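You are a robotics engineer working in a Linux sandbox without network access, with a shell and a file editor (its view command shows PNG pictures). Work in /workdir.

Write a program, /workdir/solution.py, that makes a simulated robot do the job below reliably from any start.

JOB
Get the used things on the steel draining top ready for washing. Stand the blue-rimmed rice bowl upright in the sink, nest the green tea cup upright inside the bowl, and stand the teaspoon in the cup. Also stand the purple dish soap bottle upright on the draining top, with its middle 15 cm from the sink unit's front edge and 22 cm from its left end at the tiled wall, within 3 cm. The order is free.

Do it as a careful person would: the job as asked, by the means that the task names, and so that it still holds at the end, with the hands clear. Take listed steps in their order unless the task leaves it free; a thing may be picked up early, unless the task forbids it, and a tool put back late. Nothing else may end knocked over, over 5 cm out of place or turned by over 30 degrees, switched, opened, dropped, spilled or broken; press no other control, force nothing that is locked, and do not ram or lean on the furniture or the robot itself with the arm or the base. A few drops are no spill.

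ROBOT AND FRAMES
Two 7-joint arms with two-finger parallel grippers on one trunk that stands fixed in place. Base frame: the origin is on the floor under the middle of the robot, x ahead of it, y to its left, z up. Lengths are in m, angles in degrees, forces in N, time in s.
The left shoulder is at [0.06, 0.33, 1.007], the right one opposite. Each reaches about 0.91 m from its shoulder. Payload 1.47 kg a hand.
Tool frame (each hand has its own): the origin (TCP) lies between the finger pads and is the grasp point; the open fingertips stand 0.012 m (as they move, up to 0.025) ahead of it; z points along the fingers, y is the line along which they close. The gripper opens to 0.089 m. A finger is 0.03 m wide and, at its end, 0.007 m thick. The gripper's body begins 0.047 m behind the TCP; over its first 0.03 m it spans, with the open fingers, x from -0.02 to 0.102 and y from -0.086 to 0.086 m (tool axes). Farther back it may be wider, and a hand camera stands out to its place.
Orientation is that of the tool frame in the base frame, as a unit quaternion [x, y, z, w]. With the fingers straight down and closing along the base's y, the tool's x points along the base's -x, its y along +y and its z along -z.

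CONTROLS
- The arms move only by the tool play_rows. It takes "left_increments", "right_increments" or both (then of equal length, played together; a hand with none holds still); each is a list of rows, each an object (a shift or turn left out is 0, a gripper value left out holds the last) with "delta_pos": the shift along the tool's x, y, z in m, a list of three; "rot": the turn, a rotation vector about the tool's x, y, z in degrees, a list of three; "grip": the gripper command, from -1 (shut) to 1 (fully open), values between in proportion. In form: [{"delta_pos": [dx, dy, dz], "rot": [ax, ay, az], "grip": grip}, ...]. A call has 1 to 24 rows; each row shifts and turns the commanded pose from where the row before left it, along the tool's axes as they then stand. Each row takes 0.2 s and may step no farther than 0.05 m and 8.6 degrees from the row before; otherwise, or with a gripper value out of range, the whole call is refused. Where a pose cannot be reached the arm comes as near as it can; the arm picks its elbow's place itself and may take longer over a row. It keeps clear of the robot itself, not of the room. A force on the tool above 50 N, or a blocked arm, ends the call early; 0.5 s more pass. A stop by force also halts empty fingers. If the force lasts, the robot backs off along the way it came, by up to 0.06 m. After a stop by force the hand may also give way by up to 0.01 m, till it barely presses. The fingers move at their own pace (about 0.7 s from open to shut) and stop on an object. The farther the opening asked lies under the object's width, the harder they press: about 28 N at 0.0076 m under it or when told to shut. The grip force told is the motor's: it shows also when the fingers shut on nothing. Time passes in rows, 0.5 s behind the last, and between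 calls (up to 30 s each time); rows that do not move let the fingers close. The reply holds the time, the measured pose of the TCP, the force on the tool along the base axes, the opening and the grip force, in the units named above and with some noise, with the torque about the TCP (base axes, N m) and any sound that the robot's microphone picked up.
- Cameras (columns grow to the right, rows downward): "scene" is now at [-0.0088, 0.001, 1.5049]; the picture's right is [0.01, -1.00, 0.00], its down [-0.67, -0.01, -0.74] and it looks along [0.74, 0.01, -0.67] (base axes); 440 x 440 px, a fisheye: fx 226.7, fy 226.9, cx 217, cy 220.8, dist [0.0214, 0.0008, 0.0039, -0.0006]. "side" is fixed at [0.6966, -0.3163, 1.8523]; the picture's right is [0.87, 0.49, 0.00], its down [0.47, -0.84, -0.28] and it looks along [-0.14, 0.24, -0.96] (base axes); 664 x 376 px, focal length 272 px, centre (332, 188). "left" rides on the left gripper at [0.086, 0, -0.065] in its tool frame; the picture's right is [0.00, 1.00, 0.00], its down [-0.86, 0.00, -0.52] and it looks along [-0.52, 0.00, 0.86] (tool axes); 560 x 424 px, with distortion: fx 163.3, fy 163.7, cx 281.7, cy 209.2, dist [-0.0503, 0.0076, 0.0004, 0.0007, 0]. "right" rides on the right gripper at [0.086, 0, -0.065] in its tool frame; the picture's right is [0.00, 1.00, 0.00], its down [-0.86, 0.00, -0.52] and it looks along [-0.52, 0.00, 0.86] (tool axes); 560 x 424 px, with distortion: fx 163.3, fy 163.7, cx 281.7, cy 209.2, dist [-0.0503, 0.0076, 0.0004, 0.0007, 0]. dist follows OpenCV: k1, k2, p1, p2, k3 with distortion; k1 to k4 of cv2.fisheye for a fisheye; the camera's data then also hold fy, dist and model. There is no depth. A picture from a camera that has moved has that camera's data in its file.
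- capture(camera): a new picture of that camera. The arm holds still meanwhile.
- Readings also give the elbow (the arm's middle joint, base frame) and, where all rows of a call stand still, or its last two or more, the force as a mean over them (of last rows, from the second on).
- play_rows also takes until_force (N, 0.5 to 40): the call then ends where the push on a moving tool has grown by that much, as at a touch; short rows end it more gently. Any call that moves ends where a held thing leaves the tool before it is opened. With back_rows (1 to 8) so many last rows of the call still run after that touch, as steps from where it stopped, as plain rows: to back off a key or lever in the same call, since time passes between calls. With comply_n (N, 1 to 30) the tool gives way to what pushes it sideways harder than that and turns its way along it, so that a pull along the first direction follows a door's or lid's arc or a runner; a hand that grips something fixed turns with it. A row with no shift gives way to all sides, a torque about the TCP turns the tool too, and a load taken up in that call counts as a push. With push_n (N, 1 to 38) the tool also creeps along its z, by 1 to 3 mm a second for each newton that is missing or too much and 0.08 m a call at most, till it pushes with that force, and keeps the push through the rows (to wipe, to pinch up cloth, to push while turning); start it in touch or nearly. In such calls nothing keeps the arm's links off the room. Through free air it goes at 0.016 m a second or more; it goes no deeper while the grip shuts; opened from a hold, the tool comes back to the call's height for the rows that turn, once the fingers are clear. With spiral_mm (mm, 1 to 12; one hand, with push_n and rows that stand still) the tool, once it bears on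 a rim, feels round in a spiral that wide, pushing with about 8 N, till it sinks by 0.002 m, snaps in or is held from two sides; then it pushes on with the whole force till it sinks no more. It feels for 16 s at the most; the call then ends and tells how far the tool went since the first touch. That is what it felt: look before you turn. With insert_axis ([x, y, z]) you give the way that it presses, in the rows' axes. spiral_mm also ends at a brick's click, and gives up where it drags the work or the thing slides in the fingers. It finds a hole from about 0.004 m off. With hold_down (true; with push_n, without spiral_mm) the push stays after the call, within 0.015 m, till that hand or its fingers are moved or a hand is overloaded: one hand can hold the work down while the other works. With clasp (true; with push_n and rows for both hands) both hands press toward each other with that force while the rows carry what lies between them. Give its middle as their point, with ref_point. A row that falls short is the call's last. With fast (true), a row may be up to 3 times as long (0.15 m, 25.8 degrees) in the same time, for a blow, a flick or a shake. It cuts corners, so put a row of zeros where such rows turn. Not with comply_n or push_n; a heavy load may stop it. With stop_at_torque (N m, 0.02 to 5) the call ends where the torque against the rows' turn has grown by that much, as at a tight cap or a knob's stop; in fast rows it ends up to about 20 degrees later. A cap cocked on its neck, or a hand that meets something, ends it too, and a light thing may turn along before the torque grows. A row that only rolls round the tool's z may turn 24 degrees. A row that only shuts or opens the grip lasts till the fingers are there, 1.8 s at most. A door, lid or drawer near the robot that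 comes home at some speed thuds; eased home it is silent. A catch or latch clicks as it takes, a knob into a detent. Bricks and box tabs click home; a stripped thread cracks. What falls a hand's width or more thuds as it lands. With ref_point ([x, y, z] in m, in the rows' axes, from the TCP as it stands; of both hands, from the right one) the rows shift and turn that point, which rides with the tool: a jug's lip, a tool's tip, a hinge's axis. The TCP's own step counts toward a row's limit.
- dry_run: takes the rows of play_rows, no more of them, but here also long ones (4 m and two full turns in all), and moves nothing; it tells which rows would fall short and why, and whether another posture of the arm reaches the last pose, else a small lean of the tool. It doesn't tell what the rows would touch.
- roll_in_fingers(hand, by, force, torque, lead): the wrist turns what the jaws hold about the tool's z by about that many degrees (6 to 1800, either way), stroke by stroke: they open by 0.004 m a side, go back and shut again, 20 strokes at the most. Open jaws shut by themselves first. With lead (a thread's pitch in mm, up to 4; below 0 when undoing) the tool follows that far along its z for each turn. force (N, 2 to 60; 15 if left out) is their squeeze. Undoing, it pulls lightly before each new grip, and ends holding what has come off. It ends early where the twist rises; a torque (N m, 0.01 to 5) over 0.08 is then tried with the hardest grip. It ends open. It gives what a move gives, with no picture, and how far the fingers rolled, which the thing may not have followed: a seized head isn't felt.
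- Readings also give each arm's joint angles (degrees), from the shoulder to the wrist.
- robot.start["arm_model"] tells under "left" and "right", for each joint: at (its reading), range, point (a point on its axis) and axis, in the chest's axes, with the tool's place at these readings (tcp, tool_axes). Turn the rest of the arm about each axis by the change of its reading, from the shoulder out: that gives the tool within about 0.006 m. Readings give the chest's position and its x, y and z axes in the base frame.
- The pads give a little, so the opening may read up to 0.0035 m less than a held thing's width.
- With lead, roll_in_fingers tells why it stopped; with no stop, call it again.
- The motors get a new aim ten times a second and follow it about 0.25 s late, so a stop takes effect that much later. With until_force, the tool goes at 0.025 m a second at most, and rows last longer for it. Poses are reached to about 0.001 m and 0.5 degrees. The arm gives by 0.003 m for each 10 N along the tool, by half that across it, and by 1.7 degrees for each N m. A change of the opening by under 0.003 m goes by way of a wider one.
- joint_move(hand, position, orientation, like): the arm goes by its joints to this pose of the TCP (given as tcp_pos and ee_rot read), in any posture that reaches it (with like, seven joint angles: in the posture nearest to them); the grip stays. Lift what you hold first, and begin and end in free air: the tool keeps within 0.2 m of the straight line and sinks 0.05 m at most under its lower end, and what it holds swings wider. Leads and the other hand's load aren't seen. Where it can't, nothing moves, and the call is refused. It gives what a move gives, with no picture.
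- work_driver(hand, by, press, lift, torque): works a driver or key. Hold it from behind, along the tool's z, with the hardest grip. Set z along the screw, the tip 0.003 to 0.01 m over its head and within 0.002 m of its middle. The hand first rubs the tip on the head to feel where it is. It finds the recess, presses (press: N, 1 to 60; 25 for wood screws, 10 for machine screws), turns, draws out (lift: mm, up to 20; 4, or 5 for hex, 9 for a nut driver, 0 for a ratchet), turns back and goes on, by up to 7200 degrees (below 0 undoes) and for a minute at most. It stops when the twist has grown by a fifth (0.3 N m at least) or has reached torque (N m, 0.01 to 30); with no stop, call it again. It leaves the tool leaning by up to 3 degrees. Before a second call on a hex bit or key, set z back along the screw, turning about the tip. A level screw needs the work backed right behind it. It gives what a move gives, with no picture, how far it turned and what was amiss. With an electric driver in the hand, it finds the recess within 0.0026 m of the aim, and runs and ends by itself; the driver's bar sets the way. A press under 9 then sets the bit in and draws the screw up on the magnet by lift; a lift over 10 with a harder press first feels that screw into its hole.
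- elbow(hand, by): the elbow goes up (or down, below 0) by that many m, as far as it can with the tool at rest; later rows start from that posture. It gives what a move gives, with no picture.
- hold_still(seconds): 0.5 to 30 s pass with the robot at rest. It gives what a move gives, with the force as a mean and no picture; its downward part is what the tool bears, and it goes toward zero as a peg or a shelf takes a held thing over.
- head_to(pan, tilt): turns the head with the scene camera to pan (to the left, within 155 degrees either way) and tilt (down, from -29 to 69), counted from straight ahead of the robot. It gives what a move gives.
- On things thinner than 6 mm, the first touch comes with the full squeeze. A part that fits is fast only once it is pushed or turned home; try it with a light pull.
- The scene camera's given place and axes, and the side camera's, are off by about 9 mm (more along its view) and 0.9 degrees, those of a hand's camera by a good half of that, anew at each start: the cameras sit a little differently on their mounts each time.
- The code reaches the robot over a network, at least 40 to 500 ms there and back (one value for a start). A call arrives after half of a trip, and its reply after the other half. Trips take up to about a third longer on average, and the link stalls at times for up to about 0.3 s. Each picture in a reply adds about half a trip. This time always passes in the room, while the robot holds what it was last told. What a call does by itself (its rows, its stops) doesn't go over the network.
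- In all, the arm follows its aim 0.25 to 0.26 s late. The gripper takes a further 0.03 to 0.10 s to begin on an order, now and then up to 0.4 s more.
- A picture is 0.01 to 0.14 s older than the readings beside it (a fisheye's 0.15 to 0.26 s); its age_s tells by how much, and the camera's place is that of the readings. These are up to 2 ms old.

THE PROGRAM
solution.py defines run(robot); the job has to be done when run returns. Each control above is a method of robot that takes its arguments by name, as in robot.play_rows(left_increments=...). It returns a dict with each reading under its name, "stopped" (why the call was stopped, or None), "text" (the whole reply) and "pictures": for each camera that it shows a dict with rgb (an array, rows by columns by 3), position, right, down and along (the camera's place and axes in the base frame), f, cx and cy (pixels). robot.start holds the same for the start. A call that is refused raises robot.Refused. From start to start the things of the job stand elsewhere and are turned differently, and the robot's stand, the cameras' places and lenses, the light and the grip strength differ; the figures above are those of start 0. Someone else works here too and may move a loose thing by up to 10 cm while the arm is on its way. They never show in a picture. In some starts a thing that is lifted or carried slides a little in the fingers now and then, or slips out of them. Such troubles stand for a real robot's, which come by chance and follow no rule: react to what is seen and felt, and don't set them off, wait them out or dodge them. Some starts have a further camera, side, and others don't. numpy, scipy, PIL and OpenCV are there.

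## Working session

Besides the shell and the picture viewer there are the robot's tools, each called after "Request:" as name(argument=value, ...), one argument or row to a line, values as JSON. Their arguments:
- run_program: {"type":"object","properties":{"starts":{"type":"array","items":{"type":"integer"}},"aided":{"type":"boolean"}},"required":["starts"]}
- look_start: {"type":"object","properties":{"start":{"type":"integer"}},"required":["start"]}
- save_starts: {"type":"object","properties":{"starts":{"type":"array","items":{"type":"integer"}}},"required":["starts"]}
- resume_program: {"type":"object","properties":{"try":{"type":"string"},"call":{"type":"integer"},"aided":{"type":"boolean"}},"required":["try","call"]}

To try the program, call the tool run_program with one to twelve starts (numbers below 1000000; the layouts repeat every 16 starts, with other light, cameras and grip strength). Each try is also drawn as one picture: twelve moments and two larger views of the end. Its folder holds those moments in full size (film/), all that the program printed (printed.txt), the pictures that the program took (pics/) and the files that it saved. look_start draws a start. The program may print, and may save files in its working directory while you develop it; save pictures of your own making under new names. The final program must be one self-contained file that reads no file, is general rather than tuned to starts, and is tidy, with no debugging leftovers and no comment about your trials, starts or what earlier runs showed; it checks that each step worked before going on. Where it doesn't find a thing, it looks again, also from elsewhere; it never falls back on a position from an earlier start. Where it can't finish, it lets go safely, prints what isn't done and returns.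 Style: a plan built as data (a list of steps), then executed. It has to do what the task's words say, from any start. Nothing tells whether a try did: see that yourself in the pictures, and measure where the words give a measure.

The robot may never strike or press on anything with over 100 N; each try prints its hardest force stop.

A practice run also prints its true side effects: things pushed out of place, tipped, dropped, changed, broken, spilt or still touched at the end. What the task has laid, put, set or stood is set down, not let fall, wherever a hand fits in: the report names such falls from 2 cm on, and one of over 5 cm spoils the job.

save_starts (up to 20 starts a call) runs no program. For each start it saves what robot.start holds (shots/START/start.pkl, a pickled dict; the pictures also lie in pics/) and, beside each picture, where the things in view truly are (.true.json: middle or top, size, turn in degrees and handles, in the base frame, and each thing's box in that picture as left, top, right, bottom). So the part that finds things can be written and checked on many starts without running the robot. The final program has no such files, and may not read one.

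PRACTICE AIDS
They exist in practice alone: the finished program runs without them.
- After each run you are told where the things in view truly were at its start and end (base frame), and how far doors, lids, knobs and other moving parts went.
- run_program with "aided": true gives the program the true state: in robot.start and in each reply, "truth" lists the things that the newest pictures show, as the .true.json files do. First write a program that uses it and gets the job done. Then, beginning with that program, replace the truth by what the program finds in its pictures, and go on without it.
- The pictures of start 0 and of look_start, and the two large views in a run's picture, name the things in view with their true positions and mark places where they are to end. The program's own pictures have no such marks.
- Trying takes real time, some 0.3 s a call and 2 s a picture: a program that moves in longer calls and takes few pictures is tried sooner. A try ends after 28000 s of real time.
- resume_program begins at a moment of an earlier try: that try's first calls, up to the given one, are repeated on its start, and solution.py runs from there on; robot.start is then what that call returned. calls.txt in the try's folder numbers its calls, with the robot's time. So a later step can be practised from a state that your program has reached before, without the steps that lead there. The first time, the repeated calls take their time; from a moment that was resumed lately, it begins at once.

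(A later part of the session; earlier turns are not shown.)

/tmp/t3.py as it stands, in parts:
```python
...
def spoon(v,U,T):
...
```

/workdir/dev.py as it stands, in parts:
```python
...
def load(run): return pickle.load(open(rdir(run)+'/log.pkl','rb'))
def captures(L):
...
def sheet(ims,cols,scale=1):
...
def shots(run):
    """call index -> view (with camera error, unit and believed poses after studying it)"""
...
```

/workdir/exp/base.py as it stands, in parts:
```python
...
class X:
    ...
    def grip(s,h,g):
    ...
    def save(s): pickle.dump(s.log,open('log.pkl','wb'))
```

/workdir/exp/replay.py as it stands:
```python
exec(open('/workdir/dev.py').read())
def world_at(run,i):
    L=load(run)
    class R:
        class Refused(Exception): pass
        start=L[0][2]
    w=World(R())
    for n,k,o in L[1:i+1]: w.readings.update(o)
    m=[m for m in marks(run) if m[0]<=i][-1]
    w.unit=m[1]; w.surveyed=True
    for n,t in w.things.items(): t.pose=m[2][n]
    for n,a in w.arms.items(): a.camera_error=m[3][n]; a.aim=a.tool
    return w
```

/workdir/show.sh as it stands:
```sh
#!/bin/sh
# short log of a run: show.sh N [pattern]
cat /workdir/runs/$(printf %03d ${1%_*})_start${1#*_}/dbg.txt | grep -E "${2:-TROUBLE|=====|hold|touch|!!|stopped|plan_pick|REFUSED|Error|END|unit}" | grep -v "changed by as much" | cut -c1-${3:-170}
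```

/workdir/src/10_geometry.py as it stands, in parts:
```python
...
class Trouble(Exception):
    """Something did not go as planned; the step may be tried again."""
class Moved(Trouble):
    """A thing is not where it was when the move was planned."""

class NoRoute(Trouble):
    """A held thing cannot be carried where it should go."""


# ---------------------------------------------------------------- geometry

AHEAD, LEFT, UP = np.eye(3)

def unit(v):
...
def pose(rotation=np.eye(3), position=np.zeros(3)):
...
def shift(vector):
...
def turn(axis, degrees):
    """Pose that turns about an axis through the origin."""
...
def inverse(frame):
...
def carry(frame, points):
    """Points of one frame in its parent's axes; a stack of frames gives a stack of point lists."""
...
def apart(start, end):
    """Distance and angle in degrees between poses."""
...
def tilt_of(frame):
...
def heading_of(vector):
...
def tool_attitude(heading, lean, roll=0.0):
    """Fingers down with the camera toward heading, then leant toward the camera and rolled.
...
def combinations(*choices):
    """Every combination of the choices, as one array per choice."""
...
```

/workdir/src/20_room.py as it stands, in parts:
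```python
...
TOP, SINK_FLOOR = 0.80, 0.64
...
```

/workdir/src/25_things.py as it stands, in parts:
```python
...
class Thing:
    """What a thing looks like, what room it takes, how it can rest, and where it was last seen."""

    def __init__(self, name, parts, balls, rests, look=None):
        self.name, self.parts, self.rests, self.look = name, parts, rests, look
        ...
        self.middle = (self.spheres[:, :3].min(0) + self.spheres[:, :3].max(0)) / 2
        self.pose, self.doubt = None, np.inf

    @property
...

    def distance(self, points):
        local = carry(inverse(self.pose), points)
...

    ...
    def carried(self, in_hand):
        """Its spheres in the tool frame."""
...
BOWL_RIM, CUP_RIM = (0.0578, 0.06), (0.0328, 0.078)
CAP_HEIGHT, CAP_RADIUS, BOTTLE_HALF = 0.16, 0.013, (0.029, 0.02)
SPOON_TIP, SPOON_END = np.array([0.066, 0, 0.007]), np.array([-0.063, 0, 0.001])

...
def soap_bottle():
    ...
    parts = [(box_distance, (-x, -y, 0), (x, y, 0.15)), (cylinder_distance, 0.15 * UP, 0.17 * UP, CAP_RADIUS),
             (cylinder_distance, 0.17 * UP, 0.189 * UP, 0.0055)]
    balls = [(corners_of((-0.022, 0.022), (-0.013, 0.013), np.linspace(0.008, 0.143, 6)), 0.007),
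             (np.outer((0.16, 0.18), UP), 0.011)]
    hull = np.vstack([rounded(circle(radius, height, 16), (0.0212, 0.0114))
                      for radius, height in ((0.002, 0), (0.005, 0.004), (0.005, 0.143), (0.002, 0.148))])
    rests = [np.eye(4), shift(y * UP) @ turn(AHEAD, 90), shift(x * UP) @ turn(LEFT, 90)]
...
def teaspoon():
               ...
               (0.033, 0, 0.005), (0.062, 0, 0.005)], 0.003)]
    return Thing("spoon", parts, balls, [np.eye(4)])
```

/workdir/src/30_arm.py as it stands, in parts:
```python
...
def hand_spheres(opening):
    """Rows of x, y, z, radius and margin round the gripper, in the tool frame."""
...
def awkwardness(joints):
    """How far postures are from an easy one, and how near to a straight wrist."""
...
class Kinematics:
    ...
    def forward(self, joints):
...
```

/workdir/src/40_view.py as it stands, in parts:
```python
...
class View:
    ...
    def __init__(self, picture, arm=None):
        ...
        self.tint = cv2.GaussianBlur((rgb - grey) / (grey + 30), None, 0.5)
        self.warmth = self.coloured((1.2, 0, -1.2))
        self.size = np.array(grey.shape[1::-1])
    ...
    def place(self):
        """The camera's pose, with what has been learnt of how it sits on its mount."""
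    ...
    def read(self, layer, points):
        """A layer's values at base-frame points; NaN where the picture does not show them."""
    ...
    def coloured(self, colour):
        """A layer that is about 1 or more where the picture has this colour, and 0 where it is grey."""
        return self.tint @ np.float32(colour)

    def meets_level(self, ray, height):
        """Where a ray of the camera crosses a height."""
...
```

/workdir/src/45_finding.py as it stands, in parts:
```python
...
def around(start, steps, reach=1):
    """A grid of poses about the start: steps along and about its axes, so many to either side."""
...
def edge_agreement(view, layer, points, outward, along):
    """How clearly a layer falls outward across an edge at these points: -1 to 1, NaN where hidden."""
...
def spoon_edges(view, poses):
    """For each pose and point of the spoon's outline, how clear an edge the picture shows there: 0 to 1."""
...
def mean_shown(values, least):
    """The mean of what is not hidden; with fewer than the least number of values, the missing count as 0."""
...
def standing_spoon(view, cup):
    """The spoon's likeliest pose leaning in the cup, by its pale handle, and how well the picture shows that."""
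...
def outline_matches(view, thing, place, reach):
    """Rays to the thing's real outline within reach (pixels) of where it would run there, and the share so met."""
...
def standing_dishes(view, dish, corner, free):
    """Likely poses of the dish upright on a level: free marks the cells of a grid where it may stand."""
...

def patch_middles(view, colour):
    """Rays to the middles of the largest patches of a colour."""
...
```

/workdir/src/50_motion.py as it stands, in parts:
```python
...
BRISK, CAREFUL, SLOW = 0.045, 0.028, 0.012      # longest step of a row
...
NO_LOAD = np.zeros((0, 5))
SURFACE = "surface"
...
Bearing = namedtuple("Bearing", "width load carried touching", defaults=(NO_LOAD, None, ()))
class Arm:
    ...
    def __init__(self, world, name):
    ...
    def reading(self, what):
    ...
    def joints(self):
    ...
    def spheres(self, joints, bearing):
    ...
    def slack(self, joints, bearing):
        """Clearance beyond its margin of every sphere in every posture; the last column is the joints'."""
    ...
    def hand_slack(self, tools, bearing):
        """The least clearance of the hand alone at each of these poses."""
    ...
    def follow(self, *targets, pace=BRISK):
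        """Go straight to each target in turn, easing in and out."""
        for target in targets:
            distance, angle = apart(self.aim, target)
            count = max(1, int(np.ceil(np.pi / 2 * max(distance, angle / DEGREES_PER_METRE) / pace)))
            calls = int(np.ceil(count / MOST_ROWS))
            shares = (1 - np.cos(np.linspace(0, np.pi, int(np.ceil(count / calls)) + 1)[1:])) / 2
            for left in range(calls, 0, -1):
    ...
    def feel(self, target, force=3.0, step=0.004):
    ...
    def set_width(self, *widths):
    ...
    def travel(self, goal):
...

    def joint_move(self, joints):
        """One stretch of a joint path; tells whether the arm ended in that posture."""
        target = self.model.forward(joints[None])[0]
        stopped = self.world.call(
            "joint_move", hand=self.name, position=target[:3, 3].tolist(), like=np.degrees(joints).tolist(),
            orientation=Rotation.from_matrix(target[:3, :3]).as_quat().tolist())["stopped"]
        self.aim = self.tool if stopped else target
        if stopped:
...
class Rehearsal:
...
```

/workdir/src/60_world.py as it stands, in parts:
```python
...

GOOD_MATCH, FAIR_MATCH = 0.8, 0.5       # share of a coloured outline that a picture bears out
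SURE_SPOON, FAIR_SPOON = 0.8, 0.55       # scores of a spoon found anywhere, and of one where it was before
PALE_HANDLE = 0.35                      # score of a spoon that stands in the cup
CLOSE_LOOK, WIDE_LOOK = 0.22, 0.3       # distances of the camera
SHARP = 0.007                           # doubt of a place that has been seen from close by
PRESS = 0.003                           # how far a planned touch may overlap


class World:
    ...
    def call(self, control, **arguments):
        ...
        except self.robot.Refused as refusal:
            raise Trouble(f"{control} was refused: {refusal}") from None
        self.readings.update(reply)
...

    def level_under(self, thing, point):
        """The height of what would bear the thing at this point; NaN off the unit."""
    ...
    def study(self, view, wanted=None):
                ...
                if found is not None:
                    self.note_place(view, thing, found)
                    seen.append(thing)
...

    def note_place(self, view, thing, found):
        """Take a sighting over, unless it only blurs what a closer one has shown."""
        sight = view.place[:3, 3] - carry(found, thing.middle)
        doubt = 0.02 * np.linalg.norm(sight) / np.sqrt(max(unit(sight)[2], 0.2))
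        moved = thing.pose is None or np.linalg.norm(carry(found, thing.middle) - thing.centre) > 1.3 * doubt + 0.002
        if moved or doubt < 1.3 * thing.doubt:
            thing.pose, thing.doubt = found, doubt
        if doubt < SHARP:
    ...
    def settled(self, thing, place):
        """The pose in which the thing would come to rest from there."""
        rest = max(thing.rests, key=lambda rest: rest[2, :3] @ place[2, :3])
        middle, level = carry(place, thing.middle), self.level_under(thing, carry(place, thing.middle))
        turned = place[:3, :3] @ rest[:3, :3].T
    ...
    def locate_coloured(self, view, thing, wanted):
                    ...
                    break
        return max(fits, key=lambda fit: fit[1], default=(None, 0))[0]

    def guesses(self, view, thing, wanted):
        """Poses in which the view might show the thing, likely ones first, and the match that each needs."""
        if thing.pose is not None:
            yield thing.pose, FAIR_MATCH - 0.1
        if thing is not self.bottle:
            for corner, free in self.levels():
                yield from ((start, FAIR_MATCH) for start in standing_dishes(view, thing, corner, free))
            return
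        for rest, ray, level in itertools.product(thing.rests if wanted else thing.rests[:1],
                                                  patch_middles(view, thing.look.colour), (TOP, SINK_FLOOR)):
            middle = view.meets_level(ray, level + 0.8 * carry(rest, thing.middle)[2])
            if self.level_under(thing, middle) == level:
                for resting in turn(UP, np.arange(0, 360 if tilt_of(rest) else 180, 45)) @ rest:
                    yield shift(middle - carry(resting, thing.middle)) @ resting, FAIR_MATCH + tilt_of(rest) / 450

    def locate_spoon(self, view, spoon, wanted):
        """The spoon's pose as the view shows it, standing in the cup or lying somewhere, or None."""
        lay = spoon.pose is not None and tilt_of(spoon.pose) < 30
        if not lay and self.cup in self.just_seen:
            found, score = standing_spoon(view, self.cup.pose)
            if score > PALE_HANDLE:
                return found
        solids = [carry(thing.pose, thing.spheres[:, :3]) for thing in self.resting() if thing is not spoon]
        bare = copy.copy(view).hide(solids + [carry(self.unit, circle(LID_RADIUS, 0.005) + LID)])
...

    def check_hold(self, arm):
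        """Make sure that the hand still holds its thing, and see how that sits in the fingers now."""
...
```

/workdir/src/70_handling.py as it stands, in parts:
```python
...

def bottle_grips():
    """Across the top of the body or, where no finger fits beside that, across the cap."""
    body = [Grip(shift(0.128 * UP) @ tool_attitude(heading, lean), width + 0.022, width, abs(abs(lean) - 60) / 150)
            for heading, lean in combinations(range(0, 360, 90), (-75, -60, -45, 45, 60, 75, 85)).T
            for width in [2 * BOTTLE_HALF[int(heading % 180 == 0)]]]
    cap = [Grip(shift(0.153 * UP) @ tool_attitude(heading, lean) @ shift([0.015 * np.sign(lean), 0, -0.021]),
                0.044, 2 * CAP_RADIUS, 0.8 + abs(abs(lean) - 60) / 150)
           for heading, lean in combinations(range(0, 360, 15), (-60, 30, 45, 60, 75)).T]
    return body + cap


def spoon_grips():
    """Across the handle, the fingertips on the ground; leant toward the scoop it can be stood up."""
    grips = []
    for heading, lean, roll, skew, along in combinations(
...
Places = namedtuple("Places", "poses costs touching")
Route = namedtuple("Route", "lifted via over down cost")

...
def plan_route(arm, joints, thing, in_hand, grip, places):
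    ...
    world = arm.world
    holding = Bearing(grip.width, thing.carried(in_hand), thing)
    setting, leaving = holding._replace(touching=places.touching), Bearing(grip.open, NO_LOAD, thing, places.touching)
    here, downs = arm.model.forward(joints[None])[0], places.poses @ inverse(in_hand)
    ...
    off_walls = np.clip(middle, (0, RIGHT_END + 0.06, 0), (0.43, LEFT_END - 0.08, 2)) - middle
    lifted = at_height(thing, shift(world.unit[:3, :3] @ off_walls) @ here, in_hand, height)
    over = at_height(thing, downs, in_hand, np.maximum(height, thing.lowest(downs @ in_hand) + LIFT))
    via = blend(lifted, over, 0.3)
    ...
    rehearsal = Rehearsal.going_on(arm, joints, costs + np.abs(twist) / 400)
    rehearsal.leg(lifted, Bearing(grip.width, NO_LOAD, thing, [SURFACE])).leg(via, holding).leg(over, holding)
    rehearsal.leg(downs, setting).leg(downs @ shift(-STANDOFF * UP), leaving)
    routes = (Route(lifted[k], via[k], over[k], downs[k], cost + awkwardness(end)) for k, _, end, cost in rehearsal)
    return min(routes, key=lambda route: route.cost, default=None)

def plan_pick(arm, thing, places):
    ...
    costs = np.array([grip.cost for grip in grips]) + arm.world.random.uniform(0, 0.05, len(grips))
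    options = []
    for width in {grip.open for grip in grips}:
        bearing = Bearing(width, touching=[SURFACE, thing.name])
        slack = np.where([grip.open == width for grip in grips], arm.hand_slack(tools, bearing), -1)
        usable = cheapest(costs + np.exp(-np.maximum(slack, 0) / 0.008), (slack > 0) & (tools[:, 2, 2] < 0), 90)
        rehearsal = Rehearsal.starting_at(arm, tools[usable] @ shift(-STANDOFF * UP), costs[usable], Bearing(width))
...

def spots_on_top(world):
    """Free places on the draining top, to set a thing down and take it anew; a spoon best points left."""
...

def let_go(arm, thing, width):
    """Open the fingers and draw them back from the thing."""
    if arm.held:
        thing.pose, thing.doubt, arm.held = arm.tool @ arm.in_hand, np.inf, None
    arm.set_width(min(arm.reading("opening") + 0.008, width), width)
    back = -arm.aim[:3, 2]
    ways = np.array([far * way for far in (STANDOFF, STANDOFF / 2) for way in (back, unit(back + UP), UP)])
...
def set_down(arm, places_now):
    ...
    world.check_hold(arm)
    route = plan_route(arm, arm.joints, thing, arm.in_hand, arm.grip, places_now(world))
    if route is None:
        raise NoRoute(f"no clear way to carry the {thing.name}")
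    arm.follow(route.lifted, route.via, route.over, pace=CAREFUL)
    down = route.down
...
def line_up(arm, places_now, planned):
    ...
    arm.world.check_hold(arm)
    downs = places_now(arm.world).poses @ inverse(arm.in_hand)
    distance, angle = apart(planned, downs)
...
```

View /workdir/pics/t.png

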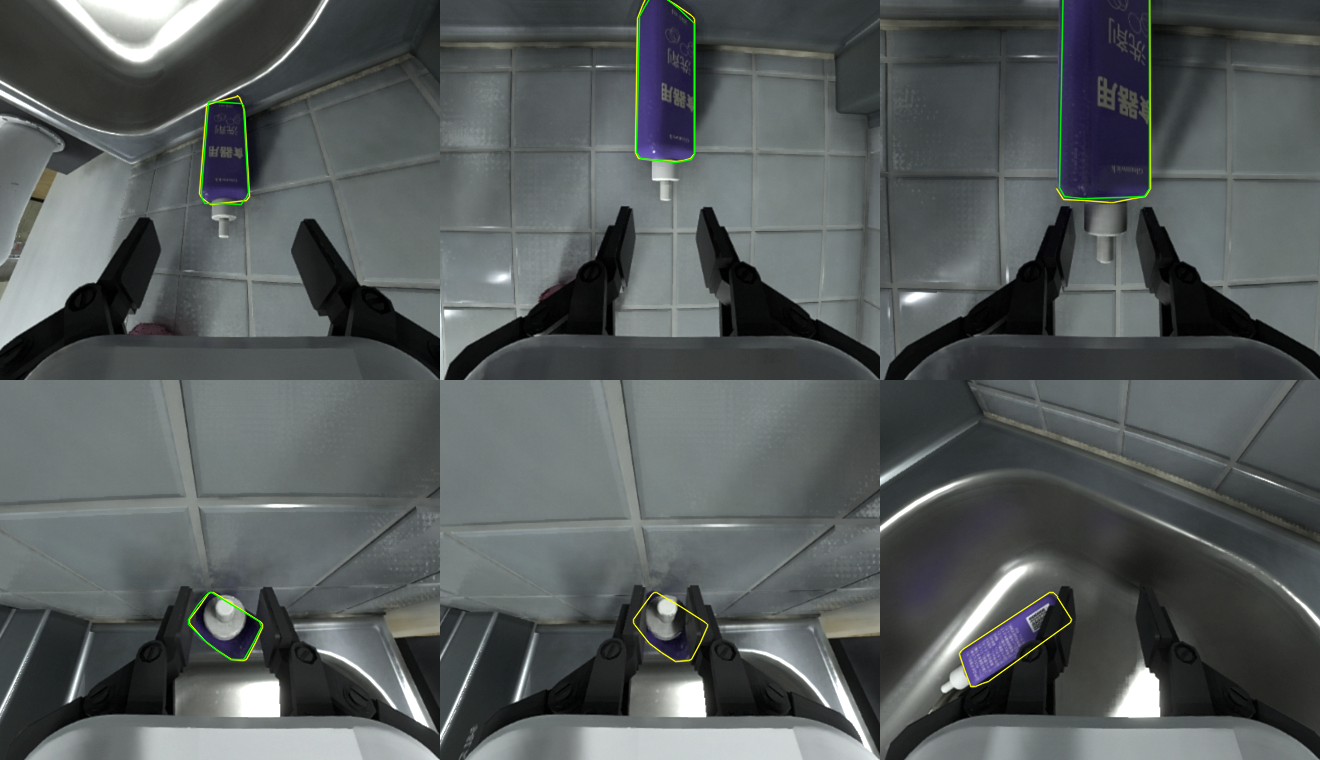

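```bash
cd /workdir && cat > /tmp/d4.py <<'E'
exec(open('/workdir/exp/replay.py').read())
for r in ('8_0','8_2','8_4'):
    C=[c for c in captures(load(r)) if c['truth']]
    t=C[-1]['truth']; t=t['things'] if isinstance(t,dict) else t
    print(r,[x for x in t if 'soap' in x['name']])
w=world_at('8_3',267); a=w.arms['right']; th=w.bottle
print(w.on_unit(carry(th.pose,[[0,0,0],[0,0,.19]])))
G=bottle_grips(); T=th.pose@np.array([g.tool for g in G])
for g,t in zip(G,T):
    if t[2,2]<-.7:
        b=Bearing(g.open,touching=[SURFACE,'bottle'])
        sp=np.vstack([a.model.flange,hand_spheres(g.open)]); s=w.slack(carry(t,sp[:,:3]),sp[:,3],sp[:,4],b); k=s.argmin()
        print(g.width,round(180-tilt_of(t)),round(heading_of(t[:3,0])),round(s.min(),4),sp[k],w.on_unit(carry(t,sp[k,:3])))
E
python /tmp/d4.py | cut -c1-260 | head -40
```

```text
8_0 [{'name': 'dish soap bottle', 'centre': [0.496, 0.271, 0.894], 'size': [0.058, 0.04, 0.189], 'yaw': 83.0, 'tilt': 0, 'foot_top_z': [0.8, 0.989]}]
8_2 [{'name': 'dish soap bottle', 'centre': [0.558, 0.266, 0.897], 'size': [0.058, 0.04, 0.189], 'yaw': -9.0, 'tilt': 5, 'foot_top_z': [0.8, 0.995]}]
8_4 [{'name': 'dish soap bottle', 'centre': [0.445, 0.271, 0.894], 'size': [0.058, 0.04, 0.189], 'yaw': 120.0, 'tilt': 0, 'foot_top_z': [0.8, 0.989]}]
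[[ 0.2986 -0.3473  0.66  ]
 [ 0.3745 -0.1731  0.66  ]]
0.058 15 -114 -0.0211 [-0.     -0.0001 -0.2393  0.05    0.012 ] [ 0.3746 -0.1731  0.8912]
0.058 30 -114 -0.0257 [ 0.     -0.0749 -0.0644  0.012   0.007 ] [ 0.4313 -0.2304  0.7157]
0.058 45 -114 -0.0333 [ 0.     -0.0749 -0.0644  0.012   0.007 ] [ 0.4366 -0.2181  0.7055]
0.058 45 66 -0.0333 [ 0.      0.0749 -0.0644  0.012   0.007 ] [ 0.4366 -0.2181  0.7055]
0.058 30 66 -0.0257 [ 0.      0.0749 -0.0644  0.012   0.007 ] [ 0.4313 -0.2304  0.7157]
0.058 15 66 -0.0212 [-0.     -0.0001 -0.2393  0.05    0.012 ] [ 0.3744 -0.1731  0.8912]
0.058 5 66 -0.0189 [-0.     -0.0001 -0.2393  0.05    0.012 ] [ 0.358  -0.2108  0.8984]
0.026 41 -130 -0.0106 [-0.0115  0.0255  0.0199  0.0042  0.003 ] [ 0.3545 -0.1791  0.6366]
0.026 33 -122 -0.0173 [-0.     -0.0001 -0.2393  0.05    0.012 ] [ 0.3653 -0.0532  0.8705]
0.026 30 -114 -0.0317 [ 0.    -0.063 -0.052  0.012  0.007] [ 0.4373 -0.1868  0.7157]
0.026 33 -105 -0.0538 [-0.     -0.0001 -0.1623  0.05    0.012 ] [ 0.4375 -0.1267  0.8061]
0.026 41 -97 -0.0939 [-0.     -0.0001 -0.2393  0.05    0.012 ] [ 0.5169 -0.1193  0.8487]
0.026 41 50 -0.0162 [ 0.086  0.    -0.07   0.027  0.007] [ 0.3999 -0.0795  0.6845]
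0.026 33 59 -0.0294 [-0.     -0.0001 -0.2393  0.05    0.012 ] [ 0.2789 -0.0825  0.8744]
0.026 33 58 -0.0218 [ 0.086  0.    -0.07   0.027  0.007] [ 0.4062 -0.0822  0.6873]
0.026 21 62 -0.0681 [-0.     -0.0001 -0.2393  0.05    0.012 ] [ 0.3336 -0.1064  0.8991]
0.026 45 66 -0.04 [ 0.     0.063 -0.052  0.012  0.007] [ 0.4423 -0.1751  0.701 ]
0.026 30 66 -0.0317 [ 0.     0.063 -0.052  0.012  0.007] [ 0.4373 -0.1868  0.7157]
0.026 15 66 -0.0294 [-0.     -0.0001 -0.2393  0.05    0.012 ] [ 0.3924 -0.132   0.9076]
0.026 33 75 -0.0537 [-0.     -0.0001 -0.1623  0.05    0.012 ] [ 0.4374 -0.1267  0.8061]
0.026 21 70 -0.0481 [-0.     -0.0001 -0.2393  0.05    0.012 ] [ 0.4511 -0.1576  0.8992]
0.026 41 83 -0.0938 [-0.     -0.0001 -0.2393  0.05    0.012 ] [ 0.5168 -0.1193  0.8488]
0.026 33 74 -0.0776 [-0.     -0.0001 -0.2393  0.05    0.012 ] [ 0.5059 -0.1814  0.8744]
```

```bash
cd /workdir && ./show.sh 8_2 . 170 | tail -32; python - <<'E'
exec(open('/workdir/dev.py').read())
S=shots('8_2'); ks=sorted(S)[-4:]
for k in ks: print(k,S[k].truth.get('dish soap bottle'))
save('t',sheet([np.clip(S[k].rgb*1.2,0,255).astype(np.uint8) for k in ks],2))
E
```

```text
[268  410.3] ===== stand the spoon in the cup False
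[274  421.6] study bottle True 1.2s
[274  421.6]       bottle [0.8445, -0.4543, 0.8] h69 t0 d4.7 err [-0.5, 0.7, 0.5] true yaw -107.0 tilt 0
[274  421.6] plan_pick right bottle 1.9s ('cost 0.80', '[0.84, -0.4446, 0.9765] h-65 t120', [10.0, 49.0, -0.0, 57.0, -63.0, 69.0, 96.0])
[275  426.3] width [0.044] -> 0.0438 0.1 [-1.0, -0.2, 0.3]
[278  428.6] study bottle True 1.3s
[278  428.6]       bottle [0.8437, -0.4558, 0.8] h69 t0 d5.2 err [-1.3, -0.8, 0.5] true yaw -107.0 tilt 0
[280  435.7] feel False left [-0.2, 0.1, 0.1] [-0.1, 0.2, 1.0]
[282  436.7] study bottle True 1.2s
[282  436.7]       cup [0.8515, -0.4551, 0.8] h-1 t0 d5.1 err [285.5, -357.1, 152.0] true yaw -54.0 tilt 0
[282  436.7]       bottle [0.8425, -0.4556, 0.8] h78 t0 d4.0 err [-2.5, -0.6, 0.5] true yaw -107.0 tilt 0
[283  439.4] width [0.03, 0.0] -> 0.0277 27.8 [1.0, 0.2, 0.1]
[283  439.4] pick_up ok
[286  441.4] study None False 0.3s
[286  441.4]       bottle [0.847, -0.4539, 0.8146] h78 t3 dinf err [-0.2, 0.5, 1.9] true yaw -107.0 tilt 0
[286  441.4] hold bottle 0.61 open 0.0277 in grip [2.4, -4.9, -2.1] [2.2, 1.6, -9.0]
[293  457.2] study None False 0.4s
[293  457.2]       bottle [0.5468, 0.272, 0.8878] h-177 t1 dinf err [0.6, -0.4, -0.7] true yaw -5.0 tilt 2
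[293  457.2] hold bottle 0.68 open 0.0277 in grip [3.7, -3.8, 0.2] [1.1, 1.8, -11.7]
[295  463.7] feel False left [-0.8, 0.6, -0.3] [-0.2, 0.2, -1.8]
[297  464.9] study None False 0.6s
[297  464.9]       bottle [0.5475, 0.2728, 0.8156] h-179 t0 dinf err [0.2, 0.3, -0.9] true yaw -8.0 tilt 2
[297  464.9] hold bottle 0.69 open 0.0277 in grip [3.4, -4.2, 0.3] [1.7, 1.7, -12.5]
[299  469.1] feel True left [-0.0, 0.7, -12.2] [-0.8, -0.6, -1.1]
[299  469.1]    touch True 0.0042
[300  470.4] width [0.0357, 0.044] -> 0.0443 0.9 [0.9, -0.7, 0.2]
[301  471.9] set_down ok
[304  474.9] study bottle True 1.6s
[304  474.9]       cup [0.5695, -0.0976, 0.648] h-5 t0 d12.8 err [3.5, 0.4, 0.0] true yaw -54.0 tilt 0
[304  474.9]       bottle [0.5509, 0.2655, 0.8] h162 t0 d4.7 err [-7.1, -0.5, -2.5] true yaw -9.0 tilt 5
[304  474.9] ===== stand the soap on the draining top True
[305  479.1] END
286 {'name': 'dish soap bottle', 'centre': [0.843, -0.456, 0.907], 'size': [0.058, 0.04, 0.189], 'yaw': -107.0, 'tilt': 0, 'foot_top_z': [0.813, 1.002]}
293 {'name': 'dish soap bottle', 'centre': [0.547, 0.274, 0.983], 'size': [0.058, 0.04, 0.189], 'yaw': -5.0, 'tilt': 2, 'foot_top_z': [0.887, 1.079]}
297 {'name': 'dish soap bottle', 'centre': [0.547, 0.272, 0.911], 'size': [0.058, 0.04, 0.189], 'yaw': -8.0, 'tilt': 2, 'foot_top_z': [0.815, 1.006]}
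304 {'name': 'dish soap bottle', 'centre': [0.558, 0.266, 0.897], 'size': [0.058, 0.04, 0.189], 'yaw': -9.0, 'tilt': 5, 'foot_top_z': [0.8, 0.995]}
```

View /workdir/pics/t.png

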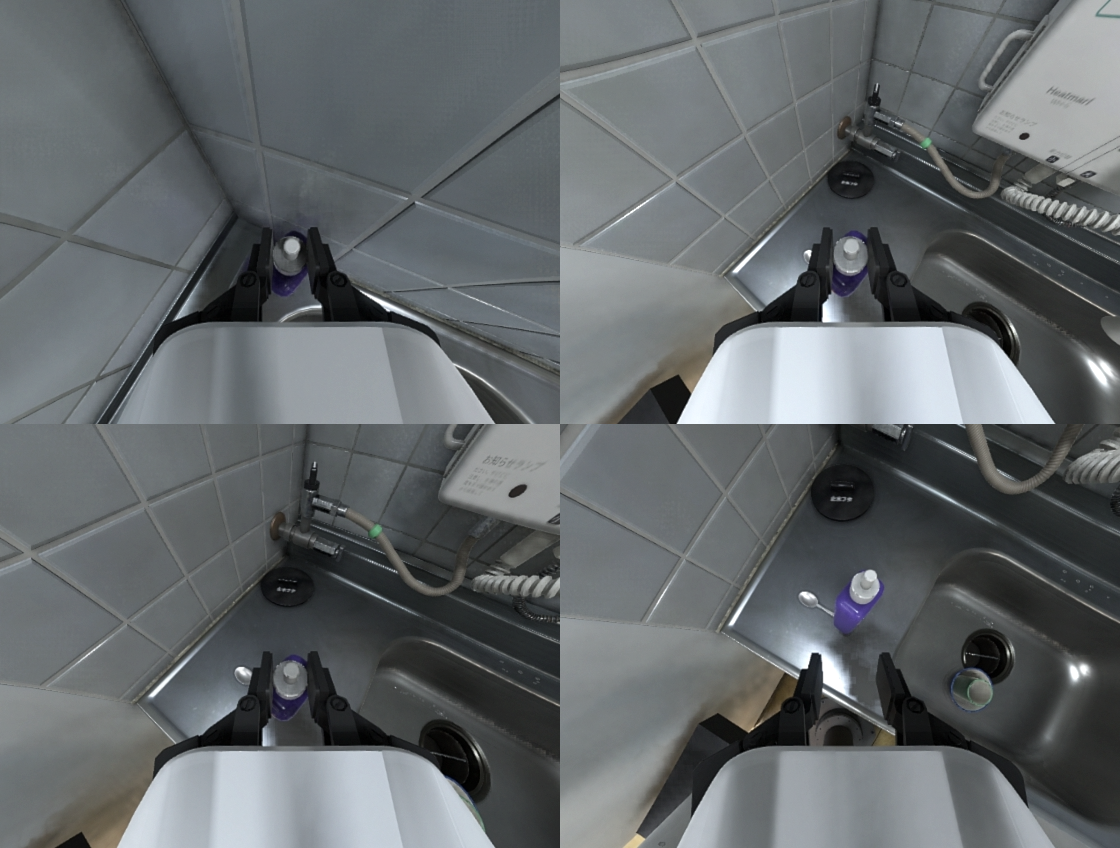

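```bash
cd /workdir && cp -r src src_v8 && python - <<'E'
import re
def sub(f,a,b,n=1):
    s=open(f).read(); assert s.count(a)>=1,(f,a); assert n!=1 or s.count(a)==1,(f,a,s.count(a)); open(f,'w').write(s.replace(a,b))
f='src/10_geometry.py'
sub(f,'''class NoRoute(Trouble):
    """A held thing cannot be carried where it should go."""
''','''class NoRoute(Trouble):
    """A held thing cannot be carried where it should go."""


class Refusal(Trouble):
    """The robot has refused a call, and nothing has moved."""
''')
f='src/25_things.py'
sub(f,'''    def __init__(self, name, parts, balls, rests, look=None):''','''    def __init__(self, name, parts, balls, rests, look=None, axis=UP):''')
sub(f,'''        self.pose, self.doubt = None, np.inf
''','''        self.ends = self.middle + np.outer((-0.5, 0.5), axis) * np.ptp(self.spheres[:, :3] @ axis)
        self.pose, self.doubt = None, np.inf
''')
sub(f,'''    def distance(self, points):''','''    def stray(self, place):
        """How far its ends would lie, at that pose, from where they were last seen."""
        return np.linalg.norm(carry(place, self.ends) - carry(self.pose, self.ends), axis=1).max()

    def rest_near(self, place):
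        """The way of resting that is most like that pose."""
        return max(self.rests, key=lambda rest: rest[2, :3] @ place[2, :3])

    def distance(self, points):''')
sub(f,'''(np.outer((0.16, 0.18), UP), 0.011)]''','''(np.outer((0.011, 0.16, 0.18), UP), 0.011)]''')
sub(f,'''return Thing("spoon", parts, balls, [np.eye(4)])''','''return Thing("spoon", parts, balls, [np.eye(4)], axis=AHEAD)''')
f='src/40_view.py'
sub(f,'''        self.warmth = self.coloured((1.2, 0, -1.2))''','''        self.warmth = self.tint @ np.float32([1.2, 0, -1.2])''')
sub(f,'''        return self.tint @ np.float32(colour)''','''        return np.maximum(self.tint @ np.float32(colour), -0.3)''')
f='src/50_motion.py'
sub(f,'''    def joint_move(self, joints):
        """One stretch of a joint path; tells whether the arm ended in that posture."""
        target = self.model.forward(joints[None])[0]
        stopped = self.world.call(
            "joint_move", hand=self.name, position=target[:3, 3].tolist(), like=np.degrees(joints).tolist(),
            orientation=Rotation.from_matrix(target[:3, :3]).as_quat().tolist())["stopped"]
''','''    def joint_move(self, joints, halvings=2):
        """One stretch of a joint path, in halves if it is refused; tells whether the arm ended in that posture."""
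        target = self.model.forward(joints[None])[0]
        try:
            stopped = self.world.call(
                "joint_move", hand=self.name, position=target[:3, 3].tolist(), like=np.degrees(joints).tolist(),
                orientation=Rotation.from_matrix(target[:3, :3]).as_quat().tolist())["stopped"]
        except Refusal:
            if not halvings:
                raise
            return self.joint_move((self.joints + joints) / 2, halvings - 1) and self.joint_move(joints, halvings - 1)
''')
f='src/60_world.py'
sub(f,'''raise Trouble(f"{control} was refused''','''raise Refusal(f"{control} was refused''')
sub(f,'''self.note_place(view, thing, found)''','''self.note_place(view, thing, found, thing is wanted)''')
sub(f,'''    def note_place(self, view, thing, found):
''','''    def note_place(self, view, thing, found, wanted):
''')
sub(f,'''        moved = thing.pose is None or np.linalg.norm(carry(found, thing.middle) - thing.centre) > 1.3 * doubt + 0.002
        if moved or doubt < 1.3 * thing.doubt:
''','''        moved = thing.pose is None or thing.stray(found) > 1.3 * doubt + 0.002
        if doubt < 1.3 * thing.doubt or thing.pose is None or (moved and (wanted or doubt < SHARP)):
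''')
sub(f,'''        rest = max(thing.rests, key=lambda rest: rest[2, :3] @ place[2, :3])
''','''        rest = thing.rest_near(place)
''')
sub(f,'''        if thing.pose is not None:
            yield thing.pose, FAIR_MATCH - 0.1
        if thing is not self.bottle:
            for corner, free in self.levels():
                yield from ((start, FAIR_MATCH) for start in standing_dishes(view, thing, corner, free))
            return
        for rest, ray, level in itertools.product(thing.rests if wanted else thing.rests[:1],
                                                  patch_middles(view, thing.look.colour), (TOP, SINK_FLOOR)):
            middle = view.meets_level(ray, level + 0.8 * carry(rest, thing.middle)[2])
            if self.level_under(thing, middle) == level:
                for resting in turn(UP, np.arange(0, 360 if tilt_of(rest) else 180, 45)) @ rest:
                    yield shift(middle - carry(resting, thing.middle)) @ resting, FAIR_MATCH + tilt_of(rest) / 450
''','''        if thing.pose is not None:
            yield thing.pose, POOR_MATCH
        needed = FAIR_MATCH if wanted or thing.pose is None else GOOD_MATCH
        rests = thing.rests if wanted else thing.rests[:1]
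        if thing is not self.bottle:
            rests = rests[1:]
            for corner, free in self.levels():
                yield from ((start, needed) for start in standing_dishes(view, thing, corner, free))
        for rest, ray, level in itertools.product(rests, patch_middles(view, thing.look.colour), (TOP, SINK_FLOOR)):
            middle = view.meets_level(ray, level + 0.8 * carry(rest, thing.middle)[2])
            if self.level_under(thing, middle) == level:
                for resting in turn(UP, np.arange(0, 360 if tilt_of(rest) else 180, 45)) @ rest:
                    yield shift(middle - carry(resting, thing.middle)) @ resting, needed + 0.2 * (tilt_of(rest) > 0)
''')
sub(f,'''GOOD_MATCH, FAIR_MATCH = 0.8, 0.5       # share of a coloured outline that a picture bears out
SURE_SPOON, FAIR_SPOON = 0.8, 0.55       # scores of a spoon found anywhere, and of one where it was before
PALE_HANDLE = 0.35                      # score of a spoon that stands in the cup
CLOSE_LOOK, WIDE_LOOK = 0.22, 0.3       # distances of the camera
SHARP = 0.007                           # doubt of a place that has been seen from close by
PRESS = 0.003                           # how far a planned touch may overlap
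''','''GOOD_MATCH, FAIR_MATCH, POOR_MATCH = 0.8, 0.5, 0.4      # share of a coloured outline that a picture bears out
SURE_SPOON, FAIR_SPOON = 0.8, 0.55      # scores of a spoon found anywhere, and of one where it was before
SURE_HANDLE, FAIR_HANDLE = 0.55, 0.4    # the same of a spoon that stands in the cup
CLOSE_LOOK, WIDE_LOOK = 0.22, 0.3       # distances of the camera
SHARP = 0.007                           # doubt of a place that has been seen from close by
PRESS = 0.003                           # how far a planned touch may overlap
''')
sub(f,'''        if not lay and self.cup in self.just_seen:
            found, score = standing_spoon(view, self.cup.pose)
            if score > PALE_HANDLE:
                return found
''','''        if self.cup in self.just_seen and self.cup.pose[2, 3] < TOP - 0.1:
            near = spoon.pose is not None and np.linalg.norm((spoon.centre - self.cup.centre)[:2]) < 0.07
            found, score = standing_spoon(view, self.cup.pose)
            if (near and score > FAIR_HANDLE) or (spoon.pose is None and score > SURE_HANDLE):
                return found
''')
sub(f,'''    def check_hold(self, arm):''','''    def bears_out(self, view, thing):
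        """Whether as much of the thing as the view shows lies where the thing was last seen."""
        if thing is self.spoon:
            near = around(thing.pose, [0.001, 0.001, 0, 0, 0, 1.5], [2, 3, 0, 0, 0, 1])
            return mean_shown(spoon_edges(view, near), 20).max() > FAIR_SPOON
        return outline_matches(view, thing, thing.pose, 4)[1] > POOR_MATCH

    def check_hold(self, arm):''')
E
cat > exp/regress.py <<'E'
# detection regression on recorded pictures: from scratch, wanted
exec(open('/workdir/exp/replay.py').read())
NAMES={'bowl':'used rice bowl','cup':'tea cup','spoon':'teaspoon','bottle':'dish soap bottle'}
MID={'bowl':.0305,'cup':.039,'bottle':.0945,'spoon':.003}
import collections
names=sys.argv[1].split(',')
for run in sys.argv[2:]:
    S=shots(run); w=world_at(run,20); res=collections.Counter()
    keys=[k for k in sorted(S) if k>13]
    for k in keys[::max(1,len(keys)//24)]:
        v=S[k]; w.unit=v.unit
        for n in names:
            for m,t in w.things.items(): t.pose=v.poses[m]
            th=w.things[n]; th.pose=None; t=v.truth.get(NAMES[n])
            if v.opening<.07 and v.arm.reading('grasp_force')>5: continue
            f=w.locate_coloured(v,th,True)
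            if f is None:
                d=t and np.linalg.norm(v.place[:3,3]-t['centre'])
                res[n,'miss' if t and d<.33 else 'none']+=1
                if t and d<.33: print('  miss',run,k,n,round(d,2))
            else:
                e=1 if not t else np.linalg.norm(carry(f,[0,0,MID[n]])-t['centre'])
                d=np.linalg.norm(v.place[:3,3]-f[:3,3])
                ok=e<.004+.03*d and abs(tilt_of(f)-t['tilt'])<20
                res[n,'ok' if ok else 'FALSE']+=1
                if not ok: print('  FALSE',run,k,n,'err %.3f dist %.2f tilt %d'%(e,d,tilt_of(f)),f[:3,3])
    print(run,dict(res),flush=True)
E
(python exp/regress.py bowl,cup,bottle 8_0 8_2 > /tmp/r1.txt 2>&1 &) ; timeout 560 python exp/regress.py bowl,cup,bottle 8_3 8_4 > /tmp/r2.txt 2>&1; sleep 5; cat /tmp/r1.txt /tmp/r2.txt | cut -c1-230
```

```text
8_0 {('bowl', 'ok'): 11, ('cup', 'ok'): 12, ('bottle', 'none'): 18, ('cup', 'none'): 10, ('bowl', 'none'): 11, ('bottle', 'ok'): 4}
  miss 8_2 24 cup 0.25
  FALSE 8_2 88 cup err 0.029 dist 0.52 tilt 85 [ 0.546  -0.0806  0.667 ]
8_2 {('bowl', 'ok'): 12, ('cup', 'ok'): 7, ('bottle', 'none'): 12, ('cup', 'miss'): 1, ('cup', 'none'): 4, ('cup', 'FALSE'): 1, ('bowl', 'none'): 1, ('bottle', 'ok'): 1}
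  miss 8_3 16 cup 0.29
  miss 8_3 24 cup 0.17
  miss 8_3 45 bottle 0.32
  FALSE 8_3 211 bottle err 0.079 dist 0.48 tilt 89 [ 0.5835 -0.362   0.82  ]
  miss 8_3 281 bowl 0.27
  miss 8_3 281 cup 0.26
  FALSE 8_3 281 bottle err 0.039 dist 0.22 tilt 89 [ 0.5989 -0.2087  0.66  ]
8_3 {('bowl', 'ok'): 7, ('cup', 'miss'): 3, ('bottle', 'none'): 16, ('cup', 'none'): 20, ('bottle', 'miss'): 1, ('cup', 'ok'): 3, ('bowl', 'none'): 18, ('bottle', 'ok'): 7, ('bottle', 'FALSE'): 2, ('bowl', 'miss'): 1}
  miss 8_4 24 cup 0.11
8_4 {('bowl', 'ok'): 24, ('cup', 'ok'): 17, ('bottle', 'none'): 24, ('cup', 'miss'): 1, ('cup', 'none'): 10, ('bowl', 'none'): 4, ('bottle', 'ok'): 4}
```

```bash
cd /workdir && cat > exp/ed.py <<'E'
def sub(f,a,b,n=1):
    f='/workdir/src/'+[x for x in __import__('os').listdir('/workdir/src') if x.startswith(str(f))][0]
    s=open(f).read(); assert s.count(a)>=1,(f,a); assert n!=1 or s.count(a)==1,(f,a,s.count(a)); open(f,'w').write(s.replace(a,b))
def between(f,a,b,new):
    """replace from the start of a up to (not including) b"""
    f='/workdir/src/'+[x for x in __import__('os').listdir('/workdir/src') if x.startswith(str(f))][0]
    s=open(f).read(); i=s.index(a); j=len(s) if b is None else s.index(b,i+1); open(f,'w').write(s[:i]+new+s[j:])
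E
python - <<'E'
exec(open('/workdir/exp/ed.py').read())
sub(45,'''def patch_middles(view, colour):''','''def cap_foremost(view, bottle):
    """A lying bottle's pose or that end for end, whichever has its cap where the picture shows one."""
    poses = np.array([bottle, bottle @ shift(BODY_HEIGHT * UP) @ turn(bottle[2, :3], 180)])
    heights = np.linspace(0.153, 0.186, 12)
    cap, along = carry(poses, np.outer(heights, UP)), poses[:, None, :3, 2]
    across = unit(np.cross(along, cap - view.place[:3, 3]))
    radii = np.where(heights < 0.17, CAP_RADIUS, SPOUT_RADIUS)[:, None]
    edges = np.hstack([edge_agreement(view, view.detail, cap + way * radii, way, along) for way in (across, -across)])
    return poses[np.argmax(np.nan_to_num(np.maximum(edges, -0.5 * edges), nan=0.15).mean(-1))]


def patch_middles(view, colour):''')
sub(25,'''CAP_HEIGHT, CAP_RADIUS, BOTTLE_HALF = 0.16, 0.013, (0.029, 0.02)''','''BODY_HEIGHT, BOTTLE_HALF, CAP_RADIUS, SPOUT_RADIUS = 0.148, (0.029, 0.02), 0.013, 0.0055''')
sub(25,'''0.189 * UP, 0.0055)]''','''0.189 * UP, SPOUT_RADIUS)]''')
sub(25,'''(0.002, 0.148))])''','''(0.002, BODY_HEIGHT))])''')
sub(25,'''SPOON_TIP, SPOON_END = np.array([0.066, 0, 0.007]), np.array([-0.063, 0, 0.001])''','''SPOON_TIP = np.array([0.066, 0, 0.007])''')
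sub(60,'''        return max(fits, key=lambda fit: fit[1], default=(None, 0))[0]

    def guesses''','''        found = max(fits, key=lambda fit: fit[1], default=(None, 0))[0]
        return cap_foremost(view, found) if fits and thing is self.bottle and tilt_of(found) > 45 else found

    def guesses''')
between(70,'def bottle_grips','def spoon_grips','''def bottle_grips():
    """Across the body or, where no finger fits beside that, across the cap."""
    body = [Grip(shift(height * UP) @ tool_attitude(heading, side * lean) @ shift(-0.01 * UP), width + 0.022, width,
                 abs(lean - 60) / 150 + 8 * (0.128 - height))
            for heading, side, lean, height in combinations(
                range(0, 360, 90), (-1, 1), (45, 60, 75, 90, 105, 120), (0.128, 0.1, 0.075, 0.05)).T
            for width in [2 * BOTTLE_HALF[int(heading % 180 == 0)]]]
    cap = [Grip(shift(0.153 * UP) @ tool_attitude(heading, lean) @ shift([0.015 * np.sign(lean), 0, -0.021]),
                0.044, 2 * CAP_RADIUS, 0.8 + abs(abs(lean) - 60) / 150)
           for heading, lean in combinations(range(0, 360, 15), (-60, 30, 45, 60, 75)).T]
    return body + cap


''')
sub(70,'''Route = namedtuple("Route", "lifted via over down cost")''','''Route = namedtuple("Route", "stops down cost")''')
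sub(70,'''    lifted = at_height(thing, shift(world.unit[:3, :3] @ off_walls) @ here, in_hand, height)
''','''    raised = np.broadcast_to(shift(LIFT * UP) @ here, downs.shape)
    lifted = at_height(thing, shift(world.unit[:3, :3] @ off_walls) @ here, in_hand, height)
''')
sub(70,'''    rehearsal.leg(lifted, Bearing(grip.width, NO_LOAD, thing, [SURFACE])).leg(via, holding).leg(over, holding)
    rehearsal.leg(downs, setting).leg(downs @ shift(-STANDOFF * UP), leaving)
    routes = (Route(lifted[k], via[k], over[k], downs[k], cost + awkwardness(end)) for k, _, end, cost in rehearsal)
''','''    rehearsal.leg(raised, lifting).leg(lifted, lifting).leg(via, holding).leg(over, holding)
    rehearsal.leg(downs, setting).leg(downs @ shift(-STANDOFF * UP), leaving)
    routes = (Route([raised[k], lifted[k], via[k], over[k]], downs[k], cost + awkwardness(end))
              for k, _, end, cost in rehearsal)
''')
sub(70,'''    holding = Bearing(grip.width, thing.carried(in_hand), thing)
''','''    lifting, holding = Bearing(grip.width, NO_LOAD, thing, [SURFACE]), Bearing(grip.width, thing.carried(in_hand), thing)
''')
sub(70,'''    options = []
    for width in {grip.open for grip in grips}:
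        bearing = Bearing(width, touching=[SURFACE, thing.name])
        slack = np.where([grip.open == width for grip in grips], arm.hand_slack(tools, bearing), -1)
''','''    in_line = arm.world.room_for(thing, tools @ np.array([grip.in_hand for grip in grips]))
    free, options = in_line > min(arm.world.room_for(thing, thing.pose) - 0.001, 0.015), []
    for width in {grip.open for grip in grips}:
        bearing = Bearing(width, touching=[SURFACE, thing.name])
        slack = np.where(free & [grip.open == width for grip in grips], arm.hand_slack(tools, bearing), -1)
''')
sub(60,'''    def level_under(self, thing, point):''','''    def room_for(self, thing, places):
        """The thing's least clearance, at each of these poses, from all but the surface that it rests on."""
        return self.slack(carry(places, thing.spheres[:, :3]), *thing.spheres[:, 3:].T,
                          Bearing(0, NO_LOAD, thing, [SURFACE])).min(-1)

    def level_under(self, thing, point):''')
between(70,'def spots_on_top','def let_go','''def spots_on_top(world, thing):
    """Places on the draining top to set a thing down, upright or as it lay, and take it anew; best pointing left."""
    rests = np.array([np.eye(4)] + [rest for rest in [thing.rest_near(thing.pose)] if tilt_of(rest) > 0])
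    rests[:, :2, 3] -= carry(rests, thing.middle[None])[:, 0, :2]
    x, y, yaw, lying = combinations((0.09, 0.15, 0.21), (0.25, 0.31, 0.38), range(0, 360, 30), range(len(rests)))
    costs = 4 * np.hypot(x - 0.17, y - 0.28) + 1.5 * (1 - np.sin(np.radians(yaw))) + lying
    spots = world.unit @ shift(np.column_stack([x, y, 0 * x + TOP])) @ turn(UP, yaw)
    return Places(spots @ rests[lying.astype(int)], costs, [SURFACE])


def pick_up(arm, thing, grip, posture):
    """Bring the open fingers round the thing, looking again on the way, and shut them."""
    world = arm.world
    arm.set_width(grip.open)
    arm.travel(posture)
    look_before_taking(arm, thing)
    target = thing.pose @ grip.tool
    bearing = Bearing(grip.open, touching=[SURFACE, thing.name])
    Rehearsal.going_on(arm, arm.joints, np.zeros(1)).leg(target[None], bearing).best(f"the {thing.name}")
    arm.follow(target @ shift(-STANDOFF * UP), pace=CAREFUL)
    try:
        if grip.by_touch:
            arm.feel(shift(0.004 * UP) @ target)
            touched = arm.feel(shift(-0.004 * UP) @ target, step=0.001)
            arrived = touched and apart(arm.tool, target)[0] < 0.005
        else:
            arm.feel(target)
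            arrived = apart(arm.tool, target)[0] < 0.004 and world.bears_out(world.picture(arm), thing)
        if not (arrived and grip.holds(arm.set_width(grip.width + 0.004, 0))):
            raise Trouble(f"the fingers did not get hold of the {thing.name}")
    except Trouble:
        let_go(arm, thing, grip.open)
        raise
    arm.held, arm.grip = thing, grip
    arm.in_hand = grip.in_hand if grip.by_touch else inverse(arm.tool) @ thing.pose


def look_before_taking(arm, thing):
    """Make sure, with the hand just before it, that the thing is still about where the grip was planned."""
    world, before, view = arm.world, thing.pose, arm.world.picture(arm)
    if not (world.study(view, thing) or world.bears_out(view, thing)):
        raise Moved(f"the {thing.name} is not to be seen where it was")
    if thing is not world.spoon:
        alike = thing.pose @ turn(UP, np.arange(0, 360, 180 if thing is world.bottle else 1))
        thing.pose = alike[np.argmin(apart(alike, before)[1])]
    distance, angle = apart(before, thing.pose)
    if distance > 0.012 or angle > 15:
        raise Moved(f"the {thing.name} is not where it was")


''')
sub(70,'''    if arm.held:
        thing.pose, thing.doubt, arm.held = arm.tool @ arm.in_hand, np.inf, None
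''','''    if arm.held:
        thing.pose = arm.tool @ arm.in_hand
    thing.doubt, arm.held = np.inf, None
''')
sub(70,'''    arm.follow(route.lifted, route.via, route.over, pace=CAREFUL)''','''    arm.follow(*route.stops, pace=CAREFUL)''')
sub(70,'''arm.grip, places_now(world))''','''arm.grip, places_now(world, thing))''')
sub(70,'''places_now(arm.world).poses''','''places_now(arm.world, arm.held).poses''')
sub(50,'''            distance, angle = apart(self.aim, target)
            count = max''','''            distance, angle = apart(self.aim, target)
            if distance < 0.0003 and angle < 0.1:
                continue
            count = max''')
E
sed -n '/^def in_sink/,/^def bowl_stands/p' src/80_plan.py | head -5
```

```text
def in_sink(world):
    spot, yaw = combinations(range(len(SINK_SPOTS)), range(0, 360, 20))
    spots = np.column_stack([np.array(SINK_SPOTS)[spot.astype(int)], 0 * spot + SINK_FLOOR])
    return Places(world.unit @ shift(spots) @ turn(UP, yaw), 1.5 * spot, [SURFACE])
```

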